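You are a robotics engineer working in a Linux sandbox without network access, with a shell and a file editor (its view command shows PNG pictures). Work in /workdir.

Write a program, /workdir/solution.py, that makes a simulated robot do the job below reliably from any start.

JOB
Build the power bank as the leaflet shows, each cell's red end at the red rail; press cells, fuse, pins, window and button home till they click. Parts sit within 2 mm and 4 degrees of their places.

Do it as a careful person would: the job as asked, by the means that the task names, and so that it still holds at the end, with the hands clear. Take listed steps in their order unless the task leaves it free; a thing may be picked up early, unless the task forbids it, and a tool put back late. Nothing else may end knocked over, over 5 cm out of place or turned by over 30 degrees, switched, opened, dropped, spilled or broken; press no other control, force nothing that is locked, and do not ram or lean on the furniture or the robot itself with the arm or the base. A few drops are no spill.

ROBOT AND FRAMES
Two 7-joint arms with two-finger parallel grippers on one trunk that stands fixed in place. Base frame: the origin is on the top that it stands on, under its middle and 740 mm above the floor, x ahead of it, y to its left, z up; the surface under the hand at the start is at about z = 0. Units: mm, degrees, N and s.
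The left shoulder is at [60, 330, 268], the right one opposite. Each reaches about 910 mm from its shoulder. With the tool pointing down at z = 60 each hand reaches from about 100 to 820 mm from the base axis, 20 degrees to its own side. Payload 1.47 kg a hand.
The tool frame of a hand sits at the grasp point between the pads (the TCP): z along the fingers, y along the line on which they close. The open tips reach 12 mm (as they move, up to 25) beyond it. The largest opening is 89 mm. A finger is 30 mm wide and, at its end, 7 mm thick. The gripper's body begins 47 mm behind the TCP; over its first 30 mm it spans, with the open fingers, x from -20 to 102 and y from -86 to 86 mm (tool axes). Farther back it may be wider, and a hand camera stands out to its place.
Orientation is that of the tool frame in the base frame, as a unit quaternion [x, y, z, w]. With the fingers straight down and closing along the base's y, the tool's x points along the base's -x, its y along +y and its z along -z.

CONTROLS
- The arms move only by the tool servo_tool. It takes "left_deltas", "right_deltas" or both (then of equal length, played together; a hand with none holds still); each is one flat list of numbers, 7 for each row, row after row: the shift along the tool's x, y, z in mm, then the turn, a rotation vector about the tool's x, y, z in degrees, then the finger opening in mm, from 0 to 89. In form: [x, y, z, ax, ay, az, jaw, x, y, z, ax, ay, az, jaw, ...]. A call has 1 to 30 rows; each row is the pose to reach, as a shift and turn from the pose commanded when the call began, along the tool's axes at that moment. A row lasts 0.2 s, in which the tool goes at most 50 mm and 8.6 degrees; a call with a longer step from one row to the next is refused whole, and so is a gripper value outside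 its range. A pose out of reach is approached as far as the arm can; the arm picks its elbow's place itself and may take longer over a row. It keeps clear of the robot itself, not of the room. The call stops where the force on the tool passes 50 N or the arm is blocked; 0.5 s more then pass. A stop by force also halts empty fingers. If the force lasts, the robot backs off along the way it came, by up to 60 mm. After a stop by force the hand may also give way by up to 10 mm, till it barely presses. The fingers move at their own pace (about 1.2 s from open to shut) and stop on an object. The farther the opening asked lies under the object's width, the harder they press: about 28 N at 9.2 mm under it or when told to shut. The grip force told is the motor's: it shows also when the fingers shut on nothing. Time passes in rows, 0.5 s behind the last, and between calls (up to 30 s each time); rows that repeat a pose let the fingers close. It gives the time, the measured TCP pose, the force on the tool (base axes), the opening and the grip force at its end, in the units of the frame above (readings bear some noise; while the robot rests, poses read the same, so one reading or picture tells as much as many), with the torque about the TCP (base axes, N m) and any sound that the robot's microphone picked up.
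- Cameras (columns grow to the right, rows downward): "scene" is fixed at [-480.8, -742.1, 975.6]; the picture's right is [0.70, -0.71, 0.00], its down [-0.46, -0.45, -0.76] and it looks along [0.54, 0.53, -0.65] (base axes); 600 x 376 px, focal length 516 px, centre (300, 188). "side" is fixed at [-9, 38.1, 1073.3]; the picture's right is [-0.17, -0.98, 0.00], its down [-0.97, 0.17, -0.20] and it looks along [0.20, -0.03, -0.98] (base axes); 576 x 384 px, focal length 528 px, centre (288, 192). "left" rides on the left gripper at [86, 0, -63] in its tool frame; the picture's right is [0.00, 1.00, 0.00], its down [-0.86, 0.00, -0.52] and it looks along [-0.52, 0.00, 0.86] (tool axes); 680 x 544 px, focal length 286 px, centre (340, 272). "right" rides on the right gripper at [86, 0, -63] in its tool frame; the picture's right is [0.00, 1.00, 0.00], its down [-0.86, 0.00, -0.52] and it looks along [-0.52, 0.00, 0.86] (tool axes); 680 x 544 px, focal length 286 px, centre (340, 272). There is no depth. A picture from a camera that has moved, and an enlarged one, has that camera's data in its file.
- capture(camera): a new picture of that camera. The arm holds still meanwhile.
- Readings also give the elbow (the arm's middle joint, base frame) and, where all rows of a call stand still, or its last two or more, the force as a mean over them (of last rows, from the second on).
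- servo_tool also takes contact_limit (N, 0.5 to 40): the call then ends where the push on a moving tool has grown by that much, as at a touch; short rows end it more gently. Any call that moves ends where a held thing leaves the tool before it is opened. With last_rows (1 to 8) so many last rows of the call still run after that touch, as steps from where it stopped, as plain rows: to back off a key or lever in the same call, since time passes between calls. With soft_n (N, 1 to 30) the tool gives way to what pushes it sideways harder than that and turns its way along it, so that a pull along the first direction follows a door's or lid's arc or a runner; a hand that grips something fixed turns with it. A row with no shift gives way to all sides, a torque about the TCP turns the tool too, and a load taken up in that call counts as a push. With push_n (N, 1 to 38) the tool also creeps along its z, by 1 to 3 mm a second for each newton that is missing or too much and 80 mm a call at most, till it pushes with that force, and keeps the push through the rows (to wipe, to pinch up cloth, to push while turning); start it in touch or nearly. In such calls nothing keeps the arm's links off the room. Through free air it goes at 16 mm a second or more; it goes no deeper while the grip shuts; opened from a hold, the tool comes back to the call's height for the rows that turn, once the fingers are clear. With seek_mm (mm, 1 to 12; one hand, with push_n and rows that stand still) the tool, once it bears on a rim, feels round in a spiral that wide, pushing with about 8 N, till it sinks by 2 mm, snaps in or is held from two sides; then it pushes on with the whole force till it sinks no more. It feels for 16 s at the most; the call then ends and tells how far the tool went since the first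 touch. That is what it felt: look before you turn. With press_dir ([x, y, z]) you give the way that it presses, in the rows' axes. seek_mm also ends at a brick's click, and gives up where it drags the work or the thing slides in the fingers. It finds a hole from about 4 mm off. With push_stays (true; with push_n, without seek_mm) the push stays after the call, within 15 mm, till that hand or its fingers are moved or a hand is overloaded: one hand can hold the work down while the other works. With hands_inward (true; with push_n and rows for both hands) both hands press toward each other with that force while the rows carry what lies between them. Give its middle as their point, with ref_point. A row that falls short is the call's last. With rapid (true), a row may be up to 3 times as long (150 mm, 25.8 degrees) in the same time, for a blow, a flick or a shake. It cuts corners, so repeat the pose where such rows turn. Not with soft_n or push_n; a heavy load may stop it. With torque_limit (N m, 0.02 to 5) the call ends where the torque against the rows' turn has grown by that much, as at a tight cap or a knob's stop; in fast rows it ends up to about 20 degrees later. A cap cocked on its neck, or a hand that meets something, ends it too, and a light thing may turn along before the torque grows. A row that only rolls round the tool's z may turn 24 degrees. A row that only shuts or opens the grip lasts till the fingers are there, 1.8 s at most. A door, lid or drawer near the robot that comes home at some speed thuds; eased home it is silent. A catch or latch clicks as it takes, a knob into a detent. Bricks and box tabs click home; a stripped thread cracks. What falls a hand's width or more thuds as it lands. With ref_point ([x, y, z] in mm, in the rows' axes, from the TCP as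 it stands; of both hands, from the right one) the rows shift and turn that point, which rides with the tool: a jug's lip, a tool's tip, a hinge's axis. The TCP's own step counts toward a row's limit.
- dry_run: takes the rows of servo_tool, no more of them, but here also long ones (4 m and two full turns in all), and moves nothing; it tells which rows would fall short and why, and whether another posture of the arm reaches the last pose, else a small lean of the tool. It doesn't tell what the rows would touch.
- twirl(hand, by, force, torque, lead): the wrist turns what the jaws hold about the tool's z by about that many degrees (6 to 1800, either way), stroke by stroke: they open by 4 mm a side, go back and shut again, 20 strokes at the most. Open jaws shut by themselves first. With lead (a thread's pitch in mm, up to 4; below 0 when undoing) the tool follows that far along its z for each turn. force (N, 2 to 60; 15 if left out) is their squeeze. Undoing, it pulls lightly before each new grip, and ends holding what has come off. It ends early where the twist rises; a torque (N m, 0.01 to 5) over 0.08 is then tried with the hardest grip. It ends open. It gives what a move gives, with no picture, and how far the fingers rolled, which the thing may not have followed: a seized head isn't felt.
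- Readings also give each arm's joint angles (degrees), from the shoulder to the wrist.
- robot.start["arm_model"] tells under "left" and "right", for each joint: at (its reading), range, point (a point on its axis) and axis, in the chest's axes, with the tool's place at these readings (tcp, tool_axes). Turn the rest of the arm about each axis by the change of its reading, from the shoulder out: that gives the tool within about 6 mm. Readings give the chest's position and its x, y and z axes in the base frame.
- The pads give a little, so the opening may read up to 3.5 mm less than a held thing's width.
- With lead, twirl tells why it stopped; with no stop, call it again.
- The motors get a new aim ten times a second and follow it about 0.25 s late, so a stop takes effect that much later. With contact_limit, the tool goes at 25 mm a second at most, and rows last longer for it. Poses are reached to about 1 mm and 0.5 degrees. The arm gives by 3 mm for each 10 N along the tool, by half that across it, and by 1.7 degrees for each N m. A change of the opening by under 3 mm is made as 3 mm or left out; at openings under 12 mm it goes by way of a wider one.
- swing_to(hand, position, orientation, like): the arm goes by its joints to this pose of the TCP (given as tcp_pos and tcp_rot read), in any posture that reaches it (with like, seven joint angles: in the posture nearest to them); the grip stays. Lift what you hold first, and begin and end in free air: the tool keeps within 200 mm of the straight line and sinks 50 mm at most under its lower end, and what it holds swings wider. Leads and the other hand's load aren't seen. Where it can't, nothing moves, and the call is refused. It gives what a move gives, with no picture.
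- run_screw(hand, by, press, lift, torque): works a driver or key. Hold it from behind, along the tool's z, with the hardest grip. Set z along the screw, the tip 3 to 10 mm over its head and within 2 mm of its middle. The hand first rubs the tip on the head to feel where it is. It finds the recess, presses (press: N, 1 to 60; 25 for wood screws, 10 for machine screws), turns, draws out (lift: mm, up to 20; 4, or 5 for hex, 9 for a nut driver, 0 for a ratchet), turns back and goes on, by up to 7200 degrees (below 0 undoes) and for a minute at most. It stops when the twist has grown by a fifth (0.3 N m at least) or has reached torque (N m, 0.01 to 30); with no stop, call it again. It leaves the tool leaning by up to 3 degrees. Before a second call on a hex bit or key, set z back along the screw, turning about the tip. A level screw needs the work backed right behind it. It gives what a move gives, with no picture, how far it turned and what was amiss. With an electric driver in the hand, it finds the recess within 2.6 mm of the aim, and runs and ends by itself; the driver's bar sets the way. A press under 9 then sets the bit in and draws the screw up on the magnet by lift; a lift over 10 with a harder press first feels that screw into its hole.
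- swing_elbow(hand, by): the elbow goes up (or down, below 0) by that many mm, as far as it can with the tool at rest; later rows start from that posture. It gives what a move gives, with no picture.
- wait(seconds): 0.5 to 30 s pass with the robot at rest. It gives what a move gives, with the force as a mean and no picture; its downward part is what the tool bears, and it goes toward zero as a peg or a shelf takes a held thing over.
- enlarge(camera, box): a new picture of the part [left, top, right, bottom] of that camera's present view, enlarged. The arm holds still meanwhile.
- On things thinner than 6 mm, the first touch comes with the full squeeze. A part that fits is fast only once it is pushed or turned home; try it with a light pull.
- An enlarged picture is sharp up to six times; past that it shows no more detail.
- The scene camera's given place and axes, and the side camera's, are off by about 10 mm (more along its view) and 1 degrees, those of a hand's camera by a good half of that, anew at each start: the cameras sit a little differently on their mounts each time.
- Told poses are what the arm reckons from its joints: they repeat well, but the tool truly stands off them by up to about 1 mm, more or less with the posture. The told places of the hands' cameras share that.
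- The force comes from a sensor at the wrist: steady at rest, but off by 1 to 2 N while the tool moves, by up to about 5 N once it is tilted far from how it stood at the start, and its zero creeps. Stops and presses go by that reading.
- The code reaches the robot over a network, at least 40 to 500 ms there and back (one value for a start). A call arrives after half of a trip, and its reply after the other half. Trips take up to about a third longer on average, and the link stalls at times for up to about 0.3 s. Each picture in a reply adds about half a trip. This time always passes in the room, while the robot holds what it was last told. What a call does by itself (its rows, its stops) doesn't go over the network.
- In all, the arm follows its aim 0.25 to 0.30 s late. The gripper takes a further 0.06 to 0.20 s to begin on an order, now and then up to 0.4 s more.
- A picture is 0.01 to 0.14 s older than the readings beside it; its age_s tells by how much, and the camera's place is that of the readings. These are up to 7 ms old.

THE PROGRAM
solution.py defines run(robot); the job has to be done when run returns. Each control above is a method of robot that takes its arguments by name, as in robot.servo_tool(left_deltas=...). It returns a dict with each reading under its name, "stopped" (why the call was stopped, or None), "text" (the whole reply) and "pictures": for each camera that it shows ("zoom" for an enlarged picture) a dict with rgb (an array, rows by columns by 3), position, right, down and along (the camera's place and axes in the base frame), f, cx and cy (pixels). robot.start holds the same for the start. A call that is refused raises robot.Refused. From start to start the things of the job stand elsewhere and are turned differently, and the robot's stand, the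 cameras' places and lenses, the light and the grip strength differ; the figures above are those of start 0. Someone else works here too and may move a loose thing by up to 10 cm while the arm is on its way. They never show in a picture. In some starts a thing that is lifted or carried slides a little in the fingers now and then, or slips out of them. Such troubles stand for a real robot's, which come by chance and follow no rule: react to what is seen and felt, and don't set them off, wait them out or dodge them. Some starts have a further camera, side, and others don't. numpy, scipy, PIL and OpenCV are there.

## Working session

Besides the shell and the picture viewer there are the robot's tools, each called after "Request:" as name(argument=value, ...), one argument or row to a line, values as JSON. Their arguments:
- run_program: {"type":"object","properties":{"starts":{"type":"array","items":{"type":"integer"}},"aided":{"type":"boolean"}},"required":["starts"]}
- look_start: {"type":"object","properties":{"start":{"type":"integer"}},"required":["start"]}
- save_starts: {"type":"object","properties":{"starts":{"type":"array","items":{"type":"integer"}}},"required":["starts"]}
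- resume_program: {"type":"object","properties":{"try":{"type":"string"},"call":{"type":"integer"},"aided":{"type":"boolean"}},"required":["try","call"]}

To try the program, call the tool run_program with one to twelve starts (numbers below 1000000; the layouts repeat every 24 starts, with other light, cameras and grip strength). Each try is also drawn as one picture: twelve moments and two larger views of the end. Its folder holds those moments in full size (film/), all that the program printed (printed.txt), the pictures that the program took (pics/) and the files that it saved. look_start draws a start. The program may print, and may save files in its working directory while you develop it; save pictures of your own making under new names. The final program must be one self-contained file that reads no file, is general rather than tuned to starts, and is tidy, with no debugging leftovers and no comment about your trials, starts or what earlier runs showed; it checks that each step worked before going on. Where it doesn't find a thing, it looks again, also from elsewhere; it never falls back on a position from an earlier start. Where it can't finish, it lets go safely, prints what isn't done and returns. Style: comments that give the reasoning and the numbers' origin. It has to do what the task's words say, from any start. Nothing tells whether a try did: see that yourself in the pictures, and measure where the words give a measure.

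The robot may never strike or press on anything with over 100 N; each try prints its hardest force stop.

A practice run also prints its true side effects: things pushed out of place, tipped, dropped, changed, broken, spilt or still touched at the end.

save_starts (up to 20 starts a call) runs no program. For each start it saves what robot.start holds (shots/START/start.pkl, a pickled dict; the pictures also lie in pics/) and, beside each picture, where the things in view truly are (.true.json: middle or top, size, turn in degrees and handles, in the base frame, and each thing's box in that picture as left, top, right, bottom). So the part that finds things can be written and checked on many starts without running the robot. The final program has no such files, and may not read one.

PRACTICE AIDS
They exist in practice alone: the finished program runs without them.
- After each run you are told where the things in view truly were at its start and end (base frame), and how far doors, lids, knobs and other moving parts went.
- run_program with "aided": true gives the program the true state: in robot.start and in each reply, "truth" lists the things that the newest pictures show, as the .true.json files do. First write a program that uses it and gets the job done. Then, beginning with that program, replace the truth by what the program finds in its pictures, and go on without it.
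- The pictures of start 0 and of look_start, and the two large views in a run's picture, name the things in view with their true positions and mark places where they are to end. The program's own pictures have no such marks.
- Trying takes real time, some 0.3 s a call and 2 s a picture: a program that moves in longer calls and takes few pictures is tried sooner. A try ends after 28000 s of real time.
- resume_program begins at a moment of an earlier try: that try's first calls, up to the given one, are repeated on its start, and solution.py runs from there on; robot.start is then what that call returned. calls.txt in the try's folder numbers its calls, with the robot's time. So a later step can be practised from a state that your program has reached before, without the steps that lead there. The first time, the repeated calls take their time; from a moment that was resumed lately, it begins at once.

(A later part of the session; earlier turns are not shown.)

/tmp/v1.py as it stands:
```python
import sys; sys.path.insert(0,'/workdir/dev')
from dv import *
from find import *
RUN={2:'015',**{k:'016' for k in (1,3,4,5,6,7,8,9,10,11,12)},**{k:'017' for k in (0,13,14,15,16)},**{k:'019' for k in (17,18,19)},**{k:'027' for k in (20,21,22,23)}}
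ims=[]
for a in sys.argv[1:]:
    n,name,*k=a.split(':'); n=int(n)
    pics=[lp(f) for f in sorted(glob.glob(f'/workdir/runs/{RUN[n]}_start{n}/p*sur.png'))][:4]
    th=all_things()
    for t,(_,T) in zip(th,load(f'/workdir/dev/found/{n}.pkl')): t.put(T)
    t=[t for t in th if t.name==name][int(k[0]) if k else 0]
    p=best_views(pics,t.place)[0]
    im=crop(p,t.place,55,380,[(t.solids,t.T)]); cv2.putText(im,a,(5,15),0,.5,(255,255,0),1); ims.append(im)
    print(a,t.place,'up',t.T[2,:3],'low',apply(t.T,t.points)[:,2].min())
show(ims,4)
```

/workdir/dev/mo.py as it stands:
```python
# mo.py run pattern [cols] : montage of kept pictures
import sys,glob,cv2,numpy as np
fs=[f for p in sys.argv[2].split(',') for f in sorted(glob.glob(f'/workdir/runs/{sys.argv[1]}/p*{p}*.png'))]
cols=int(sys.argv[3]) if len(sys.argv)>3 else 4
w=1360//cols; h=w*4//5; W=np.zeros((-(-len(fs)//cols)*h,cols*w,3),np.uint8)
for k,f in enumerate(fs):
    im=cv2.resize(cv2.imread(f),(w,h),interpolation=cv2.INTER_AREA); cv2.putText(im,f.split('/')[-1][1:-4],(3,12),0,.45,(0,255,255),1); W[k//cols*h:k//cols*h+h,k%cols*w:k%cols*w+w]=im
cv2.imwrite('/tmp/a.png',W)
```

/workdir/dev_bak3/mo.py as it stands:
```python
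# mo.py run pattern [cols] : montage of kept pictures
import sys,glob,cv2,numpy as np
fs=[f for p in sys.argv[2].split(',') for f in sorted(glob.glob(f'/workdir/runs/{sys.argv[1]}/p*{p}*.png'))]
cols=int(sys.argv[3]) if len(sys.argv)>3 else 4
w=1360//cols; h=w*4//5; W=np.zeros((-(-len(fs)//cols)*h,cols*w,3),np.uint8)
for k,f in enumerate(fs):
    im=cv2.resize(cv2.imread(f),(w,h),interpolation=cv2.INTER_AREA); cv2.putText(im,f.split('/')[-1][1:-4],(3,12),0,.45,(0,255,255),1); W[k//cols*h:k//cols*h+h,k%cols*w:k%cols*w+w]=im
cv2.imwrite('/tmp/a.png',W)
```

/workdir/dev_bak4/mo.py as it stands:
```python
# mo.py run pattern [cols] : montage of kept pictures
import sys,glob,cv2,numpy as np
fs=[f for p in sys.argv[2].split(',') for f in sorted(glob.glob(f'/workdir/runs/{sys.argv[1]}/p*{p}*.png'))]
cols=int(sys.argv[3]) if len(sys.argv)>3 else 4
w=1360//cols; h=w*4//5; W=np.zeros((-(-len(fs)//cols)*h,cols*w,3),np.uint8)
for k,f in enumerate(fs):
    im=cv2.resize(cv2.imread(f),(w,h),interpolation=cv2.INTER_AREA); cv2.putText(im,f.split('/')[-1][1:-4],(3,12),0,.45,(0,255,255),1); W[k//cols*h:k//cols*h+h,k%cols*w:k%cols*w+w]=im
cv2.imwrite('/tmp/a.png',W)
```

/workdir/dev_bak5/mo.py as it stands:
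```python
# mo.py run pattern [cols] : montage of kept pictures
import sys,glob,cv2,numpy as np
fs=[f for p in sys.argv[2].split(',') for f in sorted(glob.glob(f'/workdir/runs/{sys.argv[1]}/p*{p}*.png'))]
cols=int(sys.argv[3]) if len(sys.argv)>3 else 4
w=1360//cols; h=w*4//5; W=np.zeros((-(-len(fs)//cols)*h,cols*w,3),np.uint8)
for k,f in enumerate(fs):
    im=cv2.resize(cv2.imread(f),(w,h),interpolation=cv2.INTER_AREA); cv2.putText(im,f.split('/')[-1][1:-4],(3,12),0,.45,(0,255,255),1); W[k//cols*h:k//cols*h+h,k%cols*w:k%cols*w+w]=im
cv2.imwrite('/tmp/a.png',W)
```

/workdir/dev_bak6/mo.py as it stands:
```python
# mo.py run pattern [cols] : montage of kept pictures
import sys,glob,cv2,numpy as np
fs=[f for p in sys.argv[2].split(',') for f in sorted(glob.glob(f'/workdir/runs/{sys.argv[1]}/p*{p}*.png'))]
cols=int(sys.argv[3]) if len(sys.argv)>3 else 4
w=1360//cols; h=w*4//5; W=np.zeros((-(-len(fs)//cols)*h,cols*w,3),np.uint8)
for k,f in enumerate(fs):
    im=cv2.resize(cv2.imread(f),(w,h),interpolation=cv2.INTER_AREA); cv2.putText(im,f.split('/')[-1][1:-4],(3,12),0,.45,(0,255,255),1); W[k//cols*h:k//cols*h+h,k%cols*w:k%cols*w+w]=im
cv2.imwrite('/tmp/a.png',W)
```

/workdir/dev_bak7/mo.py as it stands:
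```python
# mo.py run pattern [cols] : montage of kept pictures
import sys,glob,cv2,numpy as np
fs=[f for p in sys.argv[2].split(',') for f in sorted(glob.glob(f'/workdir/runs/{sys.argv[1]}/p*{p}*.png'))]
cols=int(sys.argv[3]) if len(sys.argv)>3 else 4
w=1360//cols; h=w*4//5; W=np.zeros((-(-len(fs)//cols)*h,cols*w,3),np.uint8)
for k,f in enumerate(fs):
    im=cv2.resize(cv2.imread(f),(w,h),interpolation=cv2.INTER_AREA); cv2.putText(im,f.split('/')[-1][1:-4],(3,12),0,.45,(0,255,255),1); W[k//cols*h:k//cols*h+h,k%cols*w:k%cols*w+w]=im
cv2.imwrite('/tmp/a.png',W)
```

Request:
run_program(
  starts=[113,51,118,119,120],
)

```text
start 113: the program ran to its end; ended at 1581 s after 943 calls; force stops 0; side effects: none; picture: runs/050_start113/film.png
truly, at the start (base frame, mm): power bank case middle [197.0, -112.0, 13.0], turned -15.0 degrees; socket board middle [176.0, 391.0, 8.0], turned 124.0 degrees; torch module middle [350.0, 325.0, 8.0], turned -8.0 degrees; cell pad middle [228.0, -312.0, 14.0], turned -90.0 degrees; cell pad middle [183.0, -312.0, 14.0], turned -90.0 degrees; power bank lid middle [310.0, -312.0, 18.0], turned -90.0 degrees; flat fuse middle [215.0, 73.0, 9.0], turned -89.0 degrees; round cell middle [303.0, 270.0, 14.0], turned -88.0 degrees; round cell middle [304.0, 234.0, 14.0], turned 92.0 degrees; round cell middle [305.0, 198.0, 14.0], turned -88.0 degrees; round cell middle [213.0, 182.0, 13.0], turned 168.0 degrees; round cell middle [307.0, 126.0, 14.0], turned 92.0 degrees; round cell middle [305.0, 69.0, 13.0], turned 95.0 degrees; corner pin middle [284.0, 319.0, 7.0], turned -124.0 degrees; corner pin middle [220.0, 261.0, 11.0], turned 2.0 degrees; corner pin middle [320.0, 400.0, 7.0], turned 78.0 degrees
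truly, at the end (base frame, mm): power bank case middle [265.0, -114.0, 13.0], turned -14.0 degrees; socket board middle [327.0, -147.0, 11.0], turned -14.0 degrees; torch module middle [337.0, -106.0, 11.0], turned -14.0 degrees; cell pad middle [255.0, -90.0, 25.0], turned 166.0 degrees; cell pad middle [244.0, -129.0, 25.0], turned 166.0 degrees; power bank lid middle [265.0, -113.0, 26.0], turned -14.0 degrees; flat fuse middle [333.0, -122.0, 14.0], turned 166.0 degrees; round cell middle [303.0, -123.0, 13.0], turned -14.0 degrees; round cell middle [281.0, -118.0, 13.0], turned -14.0 degrees; round cell middle [195.0, -96.0, 13.0], turned -14.0 degrees; round cell middle [216.0, -102.0, 13.0], turned -13.0 degrees; round cell middle [260.0, -112.0, 12.0], turned -14.0 degrees; round cell middle [238.0, -107.0, 13.0], turned -14.0 degrees; corner pin middle [284.0, 319.0, 7.0], turned -124.0 degrees; corner pin middle [220.0, 261.0, 11.0], turned 2.0 degrees; corner pin middle [320.0, 400.0, 7.0], turned 78.0 degrees

start 51: the program ran to its end; ended at 1661 s after 1007 calls; force stops 0; side effects: none; picture: runs/050_start51/film.png
truly, at the start (base frame, mm): power bank case middle [192.0, -67.0, 13.0], turned -105.0 degrees; socket board middle [238.0, 256.0, 12.0], turned 39.0 degrees; torch module middle [178.0, 352.0, 8.0], turned 17.0 degrees; cell pad middle [228.0, -312.0, 14.0], turned -90.0 degrees; cell pad middle [183.0, -312.0, 14.0], turned -90.0 degrees; power bank lid middle [310.0, -312.0, 18.0], turned -90.0 degrees; flat fuse middle [291.0, -34.0, 3.0], turned -92.0 degrees; round cell middle [387.0, 363.0, 9.0], turned -37.0 degrees; round cell middle [275.0, 398.0, 9.0], turned 4.0 degrees; round cell middle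 [313.0, 203.0, 14.0], turned -90.0 degrees; round cell middle [313.0, 167.0, 14.0], turned -90.0 degrees; round cell middle [313.0, 131.0, 14.0], turned 90.0 degrees; round cell middle [313.0, 95.0, 14.0], turned -90.0 degrees; corner pin middle [227.0, 318.0, 7.0], turned 89.0 degrees; corner pin middle [359.0, 245.0, 11.0], turned 173.0 degrees; corner pin middle [150.0, 297.0, 11.0], turned -52.0 degrees
truly, at the end (base frame, mm): power bank case middle [191.0, -64.0, 13.0], turned -104.0 degrees; socket board middle [158.0, -126.0, 11.0], turned -104.0 degrees; torch module middle [199.0, -137.0, 11.0], turned -104.0 degrees; cell pad middle [214.0, -53.0, 25.0], turned 76.0 degrees; cell pad middle [175.0, -44.0, 25.0], turned -104.0 degrees; power bank lid middle [191.0, -64.0, 26.0], turned -104.0 degrees; flat fuse middle [182.0, -133.0, 14.0], turned -104.0 degrees; round cell middle [181.0, -102.0, 13.0], turned -104.0 degrees; round cell middle [209.0, 5.0, 13.0], turned -104.0 degrees; round cell middle [192.0, -59.0, 13.0], turned -104.0 degrees; round cell middle [203.0, -16.0, 12.0], turned -104.0 degrees; round cell middle [198.0, -38.0, 13.0], turned -104.0 degrees; round cell middle [187.0, -81.0, 13.0], turned -104.0 degrees; corner pin middle [227.0, 318.0, 7.0], turned 89.0 degrees; corner pin middle [358.0, 245.0, 11.0], turned 119.0 degrees; corner pin middle [150.0, 297.0, 11.0], turned -55.0 degrees

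start 118: the program did not end by itself; ended at 2391 s after 1251 calls; force stops 0; side effects: none; picture: runs/050_start118/film.png
truly, at the start (base frame, mm): power bank case middle [192.0, -68.0, 13.0], turned 95.0 degrees; socket board middle [233.0, 254.0, 12.0], turned 160.0 degrees; torch module middle [169.0, 212.0, 12.0], turned -46.0 degrees; cell pad middle [228.0, -312.0, 14.0], turned -90.0 degrees; cell pad middle [183.0, -312.0, 14.0], turned -90.0 degrees; power bank lid middle [310.0, -312.0, 18.0], turned -90.0 degrees; flat fuse middle [151.0, 56.0, 7.0], turned 0.0 degrees; round cell middle [246.0, 350.0, 9.0], turned -137.0 degrees; round cell middle [313.0, 239.0, 14.0], turned 90.0 degrees; round cell middle [313.0, 203.0, 14.0], turned -90.0 degrees; round cell middle [313.0, 167.0, 14.0], turned -90.0 degrees; round cell middle [313.0, 131.0, 14.0], turned 90.0 degrees; round cell middle [313.0, 95.0, 14.0], turned -90.0 degrees; corner pin middle [310.0, 304.0, 11.0], turned -155.0 degrees; corner pin middle [360.0, 362.0, 7.0], turned 134.0 degrees; corner pin middle [386.0, 262.0, 7.0], turned 162.0 degrees
truly, at the end (base frame, mm): power bank case middle [218.0, -66.0, 13.0], turned 97.0 degrees; socket board middle [228.0, 4.0, 11.0], turned 96.0 degrees; torch module middle [186.0, -1.0, 11.0], turned 96.0 degrees; cell pad middle [200.0, -84.0, 24.0], turned 97.0 degrees; cell pad middle [240.0, -80.0, 24.0], turned -84.0 degrees; power bank lid middle [319.0, -80.0, 14.0], turned -90.0 degrees; flat fuse middle [202.0, 1.0, 14.0], turned -84.0 degrees; round cell middle [226.0, -137.0, 12.0], turned 97.0 degrees; round cell middle [214.0, -27.0, 13.0], turned 97.0 degrees; round cell middle [219.0, -71.0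, 13.0], turned 97.0 degrees; round cell middle [224.0, -115.0, 13.0], turned 97.0 degrees; round cell middle [221.0, -93.0, 12.0], turned 97.0 degrees; round cell middle [216.0, -49.0, 12.0], turned 97.0 degrees; corner pin middle [310.0, 304.0, 11.0], turned -159.0 degrees; corner pin middle [360.0, 362.0, 7.0], turned 134.0 degrees; corner pin middle [386.0, 262.0, 7.0], turned 162.0 degrees

start 119: the program ran to its end; ended at 2023 s after 1072 calls; force stops 0; side effects: none; picture: runs/050_start119/film.png
truly, at the start (base frame, mm): power bank case middle [189.0, -89.0, 13.0], turned 31.0 degrees; socket board middle [264.0, 366.0, 8.0], turned 107.0 degrees; torch module middle [209.0, 351.0, 8.0], turned -152.0 degrees; cell pad middle [228.0, -312.0, 14.0], turned -90.0 degrees; cell pad middle [183.0, -312.0, 14.0], turned -90.0 degrees; power bank lid middle [310.0, -312.0, 18.0], turned -90.0 degrees; flat fuse middle [201.0, 48.0, 3.0], turned -11.0 degrees; round cell middle [213.0, 258.0, 13.0], turned 103.0 degrees; round cell middle [313.0, 239.0, 14.0], turned 90.0 degrees; round cell middle [313.0, 203.0, 14.0], turned -90.0 degrees; round cell middle [313.0, 167.0, 14.0], turned -90.0 degrees; round cell middle [313.0, 131.0, 14.0], turned 90.0 degrees; round cell middle [313.0, 95.0, 14.0], turned -90.0 degrees; corner pin middle [135.0, 258.0, 9.0], turned -174.0 degrees; corner pin middle [385.0, 230.0, 7.0], turned -24.0 degrees; corner pin middle [390.0, 167.0, 7.0], turned 37.0 degrees
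truly, at the end (base frame, mm): power bank case middle [189.0, -88.0, 13.0], turned 32.0 degrees; socket board middle [256.0, -67.0, 11.0], turned 31.0 degrees; torch module middle [234.0, -31.0, 11.0], turned 32.0 degrees; cell pad middle [187.0, -113.0, 25.0], turned -148.0 degrees; cell pad middle [164.0, -79.0, 25.0], turned -149.0 degrees; power bank lid middle [189.0, -87.0, 26.0], turned 31.0 degrees; flat fuse middle [243.0, -46.0, 14.0], turned 31.0 degrees; round cell middle [203.0, -79.0, 12.0], turned 32.0 degrees; round cell middle [184.0, -91.0, 12.0], turned 32.0 degrees; round cell middle [166.0, -102.0, 13.0], turned 32.0 degrees; round cell middle [128.0, -125.0, 12.0], turned 32.0 degrees; round cell middle [147.0, -114.0, 13.0], turned 31.0 degrees; round cell middle [222.0, -67.0, 12.0], turned 32.0 degrees; corner pin middle [135.0, 259.0, 9.0], turned -175.0 degrees; corner pin middle [385.0, 230.0, 7.0], turned -24.0 degrees; corner pin middle [390.0, 167.0, 7.0], turned 37.0 degrees

start 120: the program ran to its end; ended at 1874 s after 1000 calls; force stops 0; side effects: none; picture: runs/050_start120/film.png
truly, at the start (base frame, mm): power bank case middle [176.0, -70.0, 13.0], turned 54.0 degrees; socket board middle [267.0, 369.0, 8.0], turned -138.0 degrees; torch module middle [204.0, 199.0, 12.0], turned 125.0 degrees; cell pad middle [224.0, -310.0, 14.0], turned -90.0 degrees; cell pad middle [179.0, -310.0, 14.0], turned -90.0 degrees; power bank lid middle [306.0, -310.0, 18.0], turned -90.0 degrees; flat fuse middle [271.0, 44.0, 3.0], turned 157.0 degrees; round cell middle [222.0, 279.0, 13.0], turned -128.0 degrees; round cell middle [313.0, 239.0, 14.0], turned 90.0 degrees; round cell middle [313.0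, 203.0, 14.0], turned -90.0 degrees; round cell middle [313.0, 167.0, 14.0], turned -90.0 degrees; round cell middle [387.0, 154.0, 9.0], turned -1.0 degrees; round cell middle [313.0, 95.0, 14.0], turned -90.0 degrees; corner pin middle [372.0, 375.0, 7.0], turned 74.0 degrees; corner pin middle [140.0, 374.0, 7.0], turned -119.0 degrees; corner pin middle [136.0, 198.0, 7.0], turned 167.0 degrees
truly, at the end (base frame, mm): power bank case middle [194.0, -76.0, 13.0], turned 55.0 degrees; socket board middle [248.0, -31.0, 11.0], turned 55.0 degrees; torch module middle [214.0, -6.0, 11.0], turned 55.0 degrees; cell pad middle [169.0, -78.0, 25.0], turned -126.0 degrees; cell pad middle [201.0, -102.0, 25.0], turned -126.0 degrees; power bank lid middle [194.0, -76.0, 26.0], turned 55.0 degrees; flat fuse middle [227.0, -17.0, 14.0], turned -125.0 degrees; round cell middle [153.0, -135.0, 13.0], turned 54.0 degrees; round cell middle [217.0, -45.0, 13.0], turned 55.0 degrees; round cell middle [166.0, -117.0, 13.0], turned 54.0 degrees; round cell middle [191.0, -81.0, 13.0], turned 54.0 degrees; round cell middle [178.0, -99.0, 13.0], turned 54.0 degrees; round cell middle [204.0, -63.0, 13.0], turned 55.0 degrees; corner pin middle [372.0, 375.0, 7.0], turned 74.0 degrees; corner pin middle [140.0, 374.0, 7.0], turned -119.0 degrees; corner pin middle [136.0, 198.0, 7.0], turned 167.0 degrees
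```

```bash
cd /workdir && cp finals/v1.py solution.py; for s in 113 51 118 119 120; do echo "=== $s"; awk '/^==== 11 /{p=1} p' runs/050_start$s/log.txt | grep "^LIDTEST\|^set lid\|^home lid\|^put down\|^FAILED\|^SLIPPED\|^SABO\|^====\|Trace\|^move case" | cut -c1-125; done; grep -h "^====\|^move case" runs/050_start113/log.txt | cut -c1-90 | head -5
```

```text
=== 113
==== 11 lid call 616 clock 1009 real 668 cpu 143 rss 268
LIDTEST 0 0 616
set lid nudge (0, 0) drop 0.0 over [ 0.15  0.11 -0.24]
home lid 0.93 [ 0.07  0.53 -0.1   0.17 -0.02  0.27] p120
LIDTEST 2.5 0 658
put down lid 4 [(18, [311.0, -312.0, 47.0]), (18, [311.0, -313.0, 47.0]), (19, [311.0, -310.0, 46.0])]
set lid nudge (0, 0) drop 0.0 over [ 0.18 -0.26 -0.34]
home lid 0.91 [ 0.15  0.64  0.03  0.16  0.   -0.06] p131
LIDTEST 2.5 1.5 714
put down lid 4 [(19, [312.0, -311.0, 48.0]), (19, [312.0, -311.0, 48.0]), (19, [312.0, -312.0, 48.0])]
set lid nudge (0, 0) drop 0.0 over [-0.24 -0.12 -0.98]
home lid 0.92 [ 0.03 -0.17 -1.18  0.18  0.01  0.13] p142
LIDTEST 2.5 -1.5 772
put down lid 4 [(18, [313.0, -313.0, 49.0]), (18, [312.0, -313.0, 49.0]), (18, [313.0, -310.0, 49.0])]
set lid nudge (0, 0) drop 0.0 over [ 0.55  0.34 -0.87]
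home lid 0.91 [ 0.47  0.3  -0.93  0.12 -0.03  0.01] p153
LIDTEST drop 826
put down lid 4 [(18, [312.0, -310.0, 49.0]), (19, [312.0, -310.0, 49.0]), (19, [312.0, -312.0, 49.0])]
SABOTAGE lid 0.15 [ 265.65 -113.9    94.87]
SLIPPED the left hand has lost its part 879
put down lid 4 [(17, [312.0, -310.0, 49.0]), (17, [312.0, -310.0, 50.0]), (17, [312.0, -312.0, 49.0])]
set lid nudge (0, 0) drop 0.0 over [ 0.04  0.01 -0.4 ]
home lid 0.82 [-0.11  0.43 -0.77  0.35 -0.22 -0.09] p175
==== 12 pin call 940 clock 1576 real 1102 cpu 263 rss 268
=== 51
==== 11 lid call 600 clock 930 real 650 cpu 152 rss 267
LIDTEST 0 0 600
set lid nudge (0, 0) drop 0.0 over [ 0.32  0.16 -0.49]
home lid 0.78 [ 0.55  0.3  -0.53  0.25  0.39  0.06] p114
LIDTEST 2.5 0 637
put down lid 12 [(15, [310.0, -89.0, 43.0]), (15, [310.0, -89.0, 43.0]), (17, [309.0, 390.0, 43.0])]
SLIPPED the lid has slid in the fingers 679
put down lid 12 [(16, [310.0, -89.0, 50.0]), (17, [310.0, -89.0, 50.0]), (18, [310.0, -91.0, 50.0])]
set lid nudge (0, 0) drop 0.0 over [ 0.3  0.6 -0.8]
home lid 0.75 [ 0.08  0.39 -0.89  0.16  0.09  0.18] p132
LIDTEST 2.5 1.5 717
put down lid 12 [(15, [310.0, -89.0, 43.0]), (15, [310.0, -89.0, 43.0]), (16, [310.0, -91.0, 43.0])]
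set lid nudge (0, 0) drop 0.0 over [ 0.    0.78 -0.46]
home lid 0.89 [-0.04  0.43 -0.39 -0.01 -0.08  0.03] p143
LIDTEST 2.5 -1.5 767
put down lid 12 [(15, [310.0, -89.0, 44.0]), (15, [310.0, -89.0, 44.0]), (18, [311.0, 390.0, 44.0])]
set lid nudge (0, 0) drop 0.0 over [-0.54  0.3  -0.9 ]
home lid 0.77 [-0.39  0.32 -0.83  0.14  0.28 -0.05] p154
LIDTEST drop 819
put down lid 12 [(15, [310.0, -89.0, 43.0]), (16, [310.0, -91.0, 43.0]), (18, [310.0, -309.0, 48.0])]
SLIPPED the left hand has lost its part 834
put down lid 12 [(14, [310.0, -88.0, 44.0]), (15, [310.0, -92.0, 44.0]), (17, [311.0, -309.0, 47.0])]
SLIPPED the left hand has lost its part 877
SABOTAGE lid 0.15 [191.33 -60.37  94.91]
SLIPPED the left hand has lost its part 908
put down lid 12 [(14, [310.0, -89.0, 44.0]), (16, [310.0, -91.0, 44.0]), (18, [307.0, -90.0, 48.0])]
SLIPPED the left hand has lost its part 951
set lid nudge (0, 0) drop 0.0 over [-0.25  0.14  1.74]
set lid nudge (0, 0) drop 0.0 over [0.45 0.08 0.56]
home lid 0.84 [ 1.15 -0.3  -0.18  0.1  -0.13 -0.34] p196
==== 12 pin call 1004 clock 1656 real 1342 cpu 434 rss 267
=== 118
==== 11 lid call 666 clock 1015 real 681 cpu 146 rss 268
LIDTEST 0 0 666
set lid nudge (0, 0) drop 0.0 over [-0.38 -0.23 -0.21]
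home lid 0.85 [ 0.49 -0.02 -0.76 -0.08 -0.19  0.31] p121
LIDTEST 2.5 0 707
put down lid 8 [(16, [320.0, -81.0, 43.0]), (17, [320.0, -81.0, 43.0]), (18, [320.0, -79.0, 43.0])]
set lid nudge (0, 0) drop 0.0 over [ 0.06  0.41 -0.73]
home lid 0.85 [ 0.98  0.31 -0.78 -0.07 -0.24  0.09] p132
LIDTEST 2.5 1.5 759
put down lid 8 [(16, [320.0, -81.0, 44.0]), (16, [320.0, -81.0, 44.0]), (17, [320.0, -79.0, 44.0])]
set lid nudge (0, 0) drop 0.0 over [ 0.44 -0.14 -0.74]
home lid 0.84 [ 0.87  0.09 -0.9   0.03 -0.25 -0.12] p143
LIDTEST 2.5 -1.5 809
put down lid 8 [(16, [320.0, -81.0, 44.0]), (17, [320.0, -81.0, 44.0]), (17, [320.0, -79.0, 44.0])]
set lid nudge (0, 0) drop 0.0 over [-0.5  -0.19 -0.69]
home lid 0.82 [ 0.3   0.18 -1.   -0.   -0.3   0.05] p154
LIDTEST drop 861
put down lid 8 [(16, [320.0, -81.0, 43.0]), (17, [320.0, -81.0, 44.0]), (17, [320.0, -79.0, 43.0])]
SABOTAGE lid 2.0 [190.83 -78.42  96.99]
SLIPPED the left hand has lost its part 905
FAILED the lid is not where it was 948
FAILED no lid is to be seen 979
FAILED no lid is to be seen 1017
FAILED no lid is to be seen 1055
FAILED no lid is to be seen 1096
FAILED no lid is to be seen 1138
FAILED no lid is to be seen 1178
put down lid 8 [(14, [320.0, -79.0, 44.0]), (17, [320.0, -81.0, 44.0]), (21, [312.0, -312.0, 48.0])]
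=== 119
==== 11 lid call 575 clock 1085 real 652 cpu 123 rss 266
LIDTEST 0 0 575
FAILED the lid met something over the case 604
put down lid 12 [(18, [311.0, 390.0, 44.0]), (18, [311.0, 390.0, 45.0]), (18, [309.0, 390.0, 44.0])]
set lid nudge (0, 0) drop 0.0 over [-0.12 -0.23 -0.18]
home lid 0.87 [-0.07  0.05 -0.11 -0.29  0.02  0.  ] p120
LIDTEST 2.5 0 686
put down lid 12 [(13, [342.0, 390.0, 44.0]), (14, [341.0, 390.0, 44.0]), (15, [338.0, 390.0, 44.0])]
set lid nudge (0, 0) drop 0.0 over [-0.24 -0.23 -0.36]
home lid 0.87 [-0.25 -0.26 -0.5  -0.13 -0.21 -0.01] p131
LIDTEST 2.5 1.5 757
put down lid 12 [(17, [321.0, 390.0, 43.0]), (18, [320.0, 390.0, 44.0]), (18, [319.0, 390.0, 43.0])]
set lid nudge (0, 0) drop 0.0 over [ 0.18  0.56 -0.42]
home lid 0.89 [ 0.25  0.51 -0.02 -0.21 -0.04 -0.11] p142
LIDTEST 2.5 -1.5 822
put down lid 12 [(13, [382.0, 390.0, 44.0]), (13, [381.0, 390.0, 45.0]), (14, [378.0, 390.0, 44.0])]
set lid nudge (0, 0) drop 0.0 over [-0.08 -0.18 -0.21]
home lid 0.86 [ 0.05 -0.04  0.04 -0.21  0.02 -0.19] p153
LIDTEST drop 900
put down lid 12 [(12, [361.0, 390.0, 44.0]), (13, [361.0, 390.0, 44.0]), (13, [359.0, 390.0, 44.0])]
SABOTAGE lid 1.0 [198.3  -85.5   96.31]
SLIPPED the left hand has lost its part 975
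put down lid 12 [(16, [311.0, 390.0, 44.0]), (18, [309.0, 390.0, 44.0]), (19, [307.0, -313.0, 48.0])]
set lid nudge (0, 0) drop 0.0 over [-0.11 -0.32 -0.4 ]
home lid 0.87 [ 0.06  0.31 -0.   -0.24  0.11 -0.18] p175
==== 12 pin call 1069 clock 2017 real 1288 cpu 282 rss 275
=== 120
==== 11 lid call 670 clock 1223 real 725 cpu 144 rss 269
LIDTEST 0 0 670
set lid nudge (0, 0) drop 0.0 over [-0.1  -0.31 -0.25]
home lid 0.81 [-0.19  0.71 -0.43  1.15  0.66 -0.04] p116
LIDTEST 2.5 0 713
put down lid 4 [(19, [304.0, -310.0, 47.0]), (19, [304.0, -310.0, 47.0]), (20, [303.0, -307.0, 47.0])]
set lid nudge (0, 0) drop 0.0 over [-0.84 -0.25 -0.44]
home lid 0.84 [-0.16  0.05 -0.48 -0.17  0.04 -0.16] p127
LIDTEST 2.5 1.5 768
put down lid 4 [(19, [305.0, -311.0, 47.0]), (19, [304.0, -311.0, 48.0]), (20, [305.0, -310.0, 47.0])]
set lid nudge (0, 0) drop 0.0 over [ 0.33  0.27 -0.48]
home lid 0.84 [ 0.56  0.24 -0.37 -0.13 -0.13  0.29] p138
LIDTEST 2.5 -1.5 825
put down lid 4 [(19, [305.0, -310.0, 47.0]), (19, [305.0, -309.0, 48.0]), (20, [305.0, -308.0, 47.0])]
set lid nudge (0, 0) drop 0.0 over [ 0.56 -0.36 -0.4 ]
home lid 0.83 [ 0.8  -0.2  -0.33 -0.2  -0.14  0.19] p149
LIDTEST drop 881
put down lid 4 [(19, [303.0, -312.0, 48.0]), (19, [303.0, -312.0, 47.0]), (20, [303.0, -309.0, 48.0])]
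SABOTAGE lid 2.0 [187.18 -95.83  96.9 ]
SLIPPED the left hand has lost its part 932
put down lid 5 [(17, [305.0, -309.0, 48.0]), (19, [305.0, -308.0, 48.0]), (22, [328.0, -96.0, 52.0])]
set lid nudge (0, 0) drop 0.0 over [ 0.84  0.13 -1.02]
home lid 0.84 [ 0.73 -0.06 -0.85 -0.17 -0.22 -0.11] p171
==== 12 pin call 996 clock 1866 real 1165 cpu 245 rss 269
==== 0 board call 73 clock 108 real 162 cpu 56 rss 268
move case 30 -28 [70.  0.  0.] 0
==== 1 torch call 133 clock 232 real 219 cpu 65 rss 268
==== 2 fuse call 165 clock 290 real 248 cpu 69 rss 268
==== 3 cell call 256 clock 455 real 356 cpu 89 rss 268
```

```bash
cd /workdir && awk '/^SABOTAGE/{p=1} p' runs/050_start118/log.txt | grep -v "^approach\|^   " | cut -c1-150 | head -50; ls runs/050_start118/ | grep "^fall" | tr '\n' ' '; python3 dev/mo.py 050_start118 164,165,166,167,168,169,170,171,172,173,174,175 4; grep -B14 -A3 "FAILED the lid met" runs/050_start119/log.txt | cut -c1-200
```

```text
SABOTAGE lid 2.0 [190.83 -78.42  96.99]
Looking again, as the left hand has lost its part.
SLIPPED the left hand has lost its part 905
fallen lid [190.93 -78.42  15.  ] [(0.32, [169.0, -78.0, 29.0], True), (0.29, [171.0, -76.0, 20.0], True), (0.28, [171.0, -77.0, 20.0], True), (0.27, 
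gone button [285.28 -17.63   6.64]
found button 0.8 [297.34 -14.77   6.96]
found lid 0.32 [163.12 -78.58  14.96]
settle lid 2 [np.float64(0.15), np.float64(0.31), np.float64(0.31), np.float64(0.33)]
fallen lid [163.12 -78.58  14.96] [(0.35, [168.0, -78.0, 26.0], True), (0.32, [168.0, -77.0, 25.0], True), (0.27, [164.0, -79.0, 16.0], True), (0.21, 
inspect lid 0.35 [163.12 -78.58  14.96] [168.29 -77.71  26.08] up [ 0.01 -0.14  0.99]
Looking again, as the lid is not where it was.
FAILED the lid is not where it was 948
fallen lid [163.12 -78.58  15.  ] [(0.38, [169.0, -77.0, 25.0], True), (0.36, [169.0, -78.0, 26.0], True), (0.3, [215.0, -69.0, 33.0], True), (0.3, [2
Looking again, as no lid is to be seen.
FAILED no lid is to be seen 979
fallen lid [ 143.56 -110.74   15.  ] [(0.32, [170.0, -77.0, 26.0], True), (0.31, [168.0, -77.0, 25.0], True), (0.3, [203.0, -74.0, 30.0], True), (0.22
fallen lid [ 224.66 -120.62   15.  ] [(0.41, [168.0, -77.0, 26.0], True), (0.34, [168.0, -78.0, 25.0], True), (0.29, [212.0, -68.0, 30.0], True), (0.2
fallen lid [212.14 -11.34  15.  ] [(0.3, [203.0, -69.0, 31.0], True), (0.29, [208.0, 11.0, 9.0], True), (0.29, [200.0, -74.0, 31.0], True), (0.28, [17
Looking again, as no lid is to be seen.
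FAILED no lid is to be seen 1017
fallen lid [188.28 -74.64  15.  ] [(0.38, [169.0, -78.0, 27.0], True), (0.38, [169.0, -78.0, 27.0], True), (0.35, [169.0, -78.0, 26.0], True), (0.35, 
fallen lid [ 224.66 -120.62   15.  ] [(0.29, [168.0, -78.0, 27.0], True), (0.23, [189.0, -74.0, 28.0], True), (0.18, [186.0, -78.0, 24.0], True), (0.1
fallen lid [212.14 -11.34  15.  ] [(0.36, [170.0, -77.0, 25.0], True), (0.3, [174.0, -76.0, 26.0], True), (0.28, [172.0, -76.0, 23.0], True), (0.25, [
Looking again, as no lid is to be seen.
FAILED no lid is to be seen 1055
fallen lid [186.16 -74.02  15.  ] [(0.33, [170.0, -77.0, 18.0], True), (0.31, [170.0, -77.0, 19.0], True), (0.27, [211.0, -73.0, 49.0], True), (0.27, 
fallen lid [ 224.66 -120.62   15.  ] [(0.36, [170.0, -76.0, 23.0], True), (0.36, [170.0, -76.0, 23.0], True), (0.32, [209.0, -64.0, 45.0], True), (0.3
fallen lid [212.14 -11.34  15.  ] [(0.27, [195.0, -21.0, 36.0], True), (0.27, [216.0, -17.0, 39.0], True), (0.26, [208.0, 9.0, 10.0], True), (0.26, [1
Looking again, as no lid is to be seen.
FAILED no lid is to be seen 1096
fallen lid [172.38 -61.44  15.  ] [(0.32, [169.0, -78.0, 20.0], True), (0.31, [170.0, -78.0, 20.0], True), (0.25, [169.0, -78.0, 17.0], True), (0.25, 
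fallen lid [ 224.66 -120.62   15.  ] [(0.33, [169.0, -77.0, 27.0], True), (0.24, [203.0, -74.0, 35.0], True), (0.2, [169.0, -78.0, 21.0], True), (0.2,
fallen lid [212.14 -11.34  15.  ] [(0.35, [168.0, -79.0, 17.0], True), (0.34, [169.0, -78.0, 24.0], True), (0.33, [170.0, -77.0, 20.0], True), (0.31, 
Looking again, as no lid is to be seen.
FAILED no lid is to be seen 1138
fallen lid [  70.98 -133.02   15.  ] [(0.07, [136.0, -132.0, 28.0], True), (0.02, [130.0, -73.0, 29.0], True), (-0.0, [148.0, -131.0, 14.0], True), (-
fallen lid [ 224.66 -120.62   15.  ] [(0.38, [166.0, -77.0, 19.0], True), (0.32, [152.0, -50.0, -4.0], False), (0.3, [199.0, -80.0, 35.0], True), (0.2
fallen lid [212.14 -11.34  15.  ] [(0.31, [209.0, 10.0, 9.0], True), (0.28, [208.0, -12.0, 28.0], True), (0.28, [209.0, 5.0, 18.0], True), (0.28, [210
Looking again, as no lid is to be seen.
FAILED no lid is to be seen 1178
NOWAY left 14 1 [195.82 377.84 174.08] [195.82 377.84 174.08]
fallen lid [267.18 -93.11  15.  ] [(0.31, [202.0, -72.0, 33.0], True), (0.3, [203.0, -71.0, 34.0], True), (0.27, [217.0, -66.0, 20.0], True), (0.27, [
fallen lid [ 224.66 -120.62   15.  ] [(0.37, [168.0, -77.0, 22.0], True), (0.31, [207.0, -71.0, 40.0], True), (0.31, [187.0, -66.0, 17.0], True), (0.2
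fallen lid [212.14 -11.34  15.  ] [(0.76, [169.0, -78.0, 25.0], True), (0.29, [167.0, -74.0, 15.0], True), (0.28, [208.0, -18.0, 27.0], True), (0.27, 
settle lid 2 [np.float64(0.76), np.float64(0.25), np.float64(0.25), np.float64(0.3)]
inspect lid 0.76 [169.3  -77.75  24.89] [169.31 -76.74  25.14] up [ 0.01 -0.26  0.97]
plan [(14.4, 'left', 13.0, 10), (16.3, 'left', 13.0, 10), (18.4, 'left', 13.0, 2), (20.3, 'left', 13.0, 2), (20.5, 'right', 13.0, 10)] picks 10 {'left
grasp left 13.0 [-1.   0.  44.2] [ 0.  0. -1.]  foot [98.35]
hover lid 0.83 [ 0.17 -0.91  0.11  0.23 -0.23 -0.06] lean 15.0 p240
closed #1242 2369.6 left [161.4, -80.1, 54.4] F [2.2, -1.0, -1.3] gap 14.0 27.8 
fall_p027.pkl fall_p047.pkl fall_p164.pkl fall_p170.pkl fall_p176.pkl fall_p182.pkl fall_p184.pkl fall_p186.pkl fall_p192.pkl fall_p194.pkl fall_p196.pkl fall_p202.pkl fall_p204.pkl fall_p206.pkl fall_p212.pkl fall_p214.pkl fall_p216.pkl fall_p222.pkl fall_p224.pkl fall_p226.pkl fall_p232.pkl fall_p234.pkl fall_p236.pkl settle lid 2 [np.float64(0.83), np.float64(0.88), np.float64(0.88), np.float64(0.88)]
inspect lid 0.88 [ 309.77 -312.61   17.04] [ 309.9  -312.31   17.25] up [-0.  0.  1.]
plan [(13.0, 'left', 13.0, 10), (13.3, 'right', 13.0, 10), (14.0, 'right', 13.0, 10), (14.7, 'right', 13.0, 10), (15.1, 'left', 13.0, 10)] picks 21 {'left': 12, 'right': 10}
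grasp left 13.0 [ 1.   0.  44.2] [ 0. -0. -1.]  foot [106.07]
hover lid 0.83 [ 0.01 -0.36  0.42 -0.11  0.01 -0.07] lean 0.0 p107
approach [0.12 0.07 0.32] #596 1126.7 left [309.8, -311.7, 56.9] F [-0.4, 0.1, -0.7] gap 18.8 0.2 
approach [ 0.2  -0.22  0.02] #597 1128.2 left [310.1, -311.8, 48.2] F [-0.3, 0.2, -0.7] gap 18.8 0.0 
closed #598 1130.0 left [310.2, -311.9, 48.6] F [-0.3, 0.1, 0.1] gap 14.0 27.9 
proceed install 3.2
NOWAY left 0 0 [137.7   -7.69 122.62] [187.19 -88.78  56.83]
hold lid 0.79 [-0.51  0.26 -0.7 ] or 0.81 [-0.51  0.29 -0.7 ] gap 14.0 p108
case  0.75 [ 0.74 -1.34  0.56  0.12] p108
approach [1.26 0.62 0.97] #604 1145.0 left [189.2, -89.9, 75.7] F [-0.1, 0.4, -1.5] gap 14.0 27.7 
Looking again, as the lid met something over the case.
FAILED the lid met something over the case 604
put down lid 12 [(18, [311.0, 390.0, 44.0]), (18, [311.0, 390.0, 45.0]), (18, [309.0, 390.0, 44.0])]
SWING REFUSED left [127.3, -10.6, -59.2, 138.5, -13.1, 47.5, 109.0] [139.0, 23.5, -101.4, 119.2, 66.3, 68.3, 129.6] [43.3, -32.4, -69.7, 120.0, -22.5, 79.0, 29.0] 0.0 89.0
approach [ 0.31 -0.08  0.05] #612 1164.6 left [310.6, 389.9, 44.2] F [-0.4, 0.0, -0.8] gap 14.0 27.8 
```

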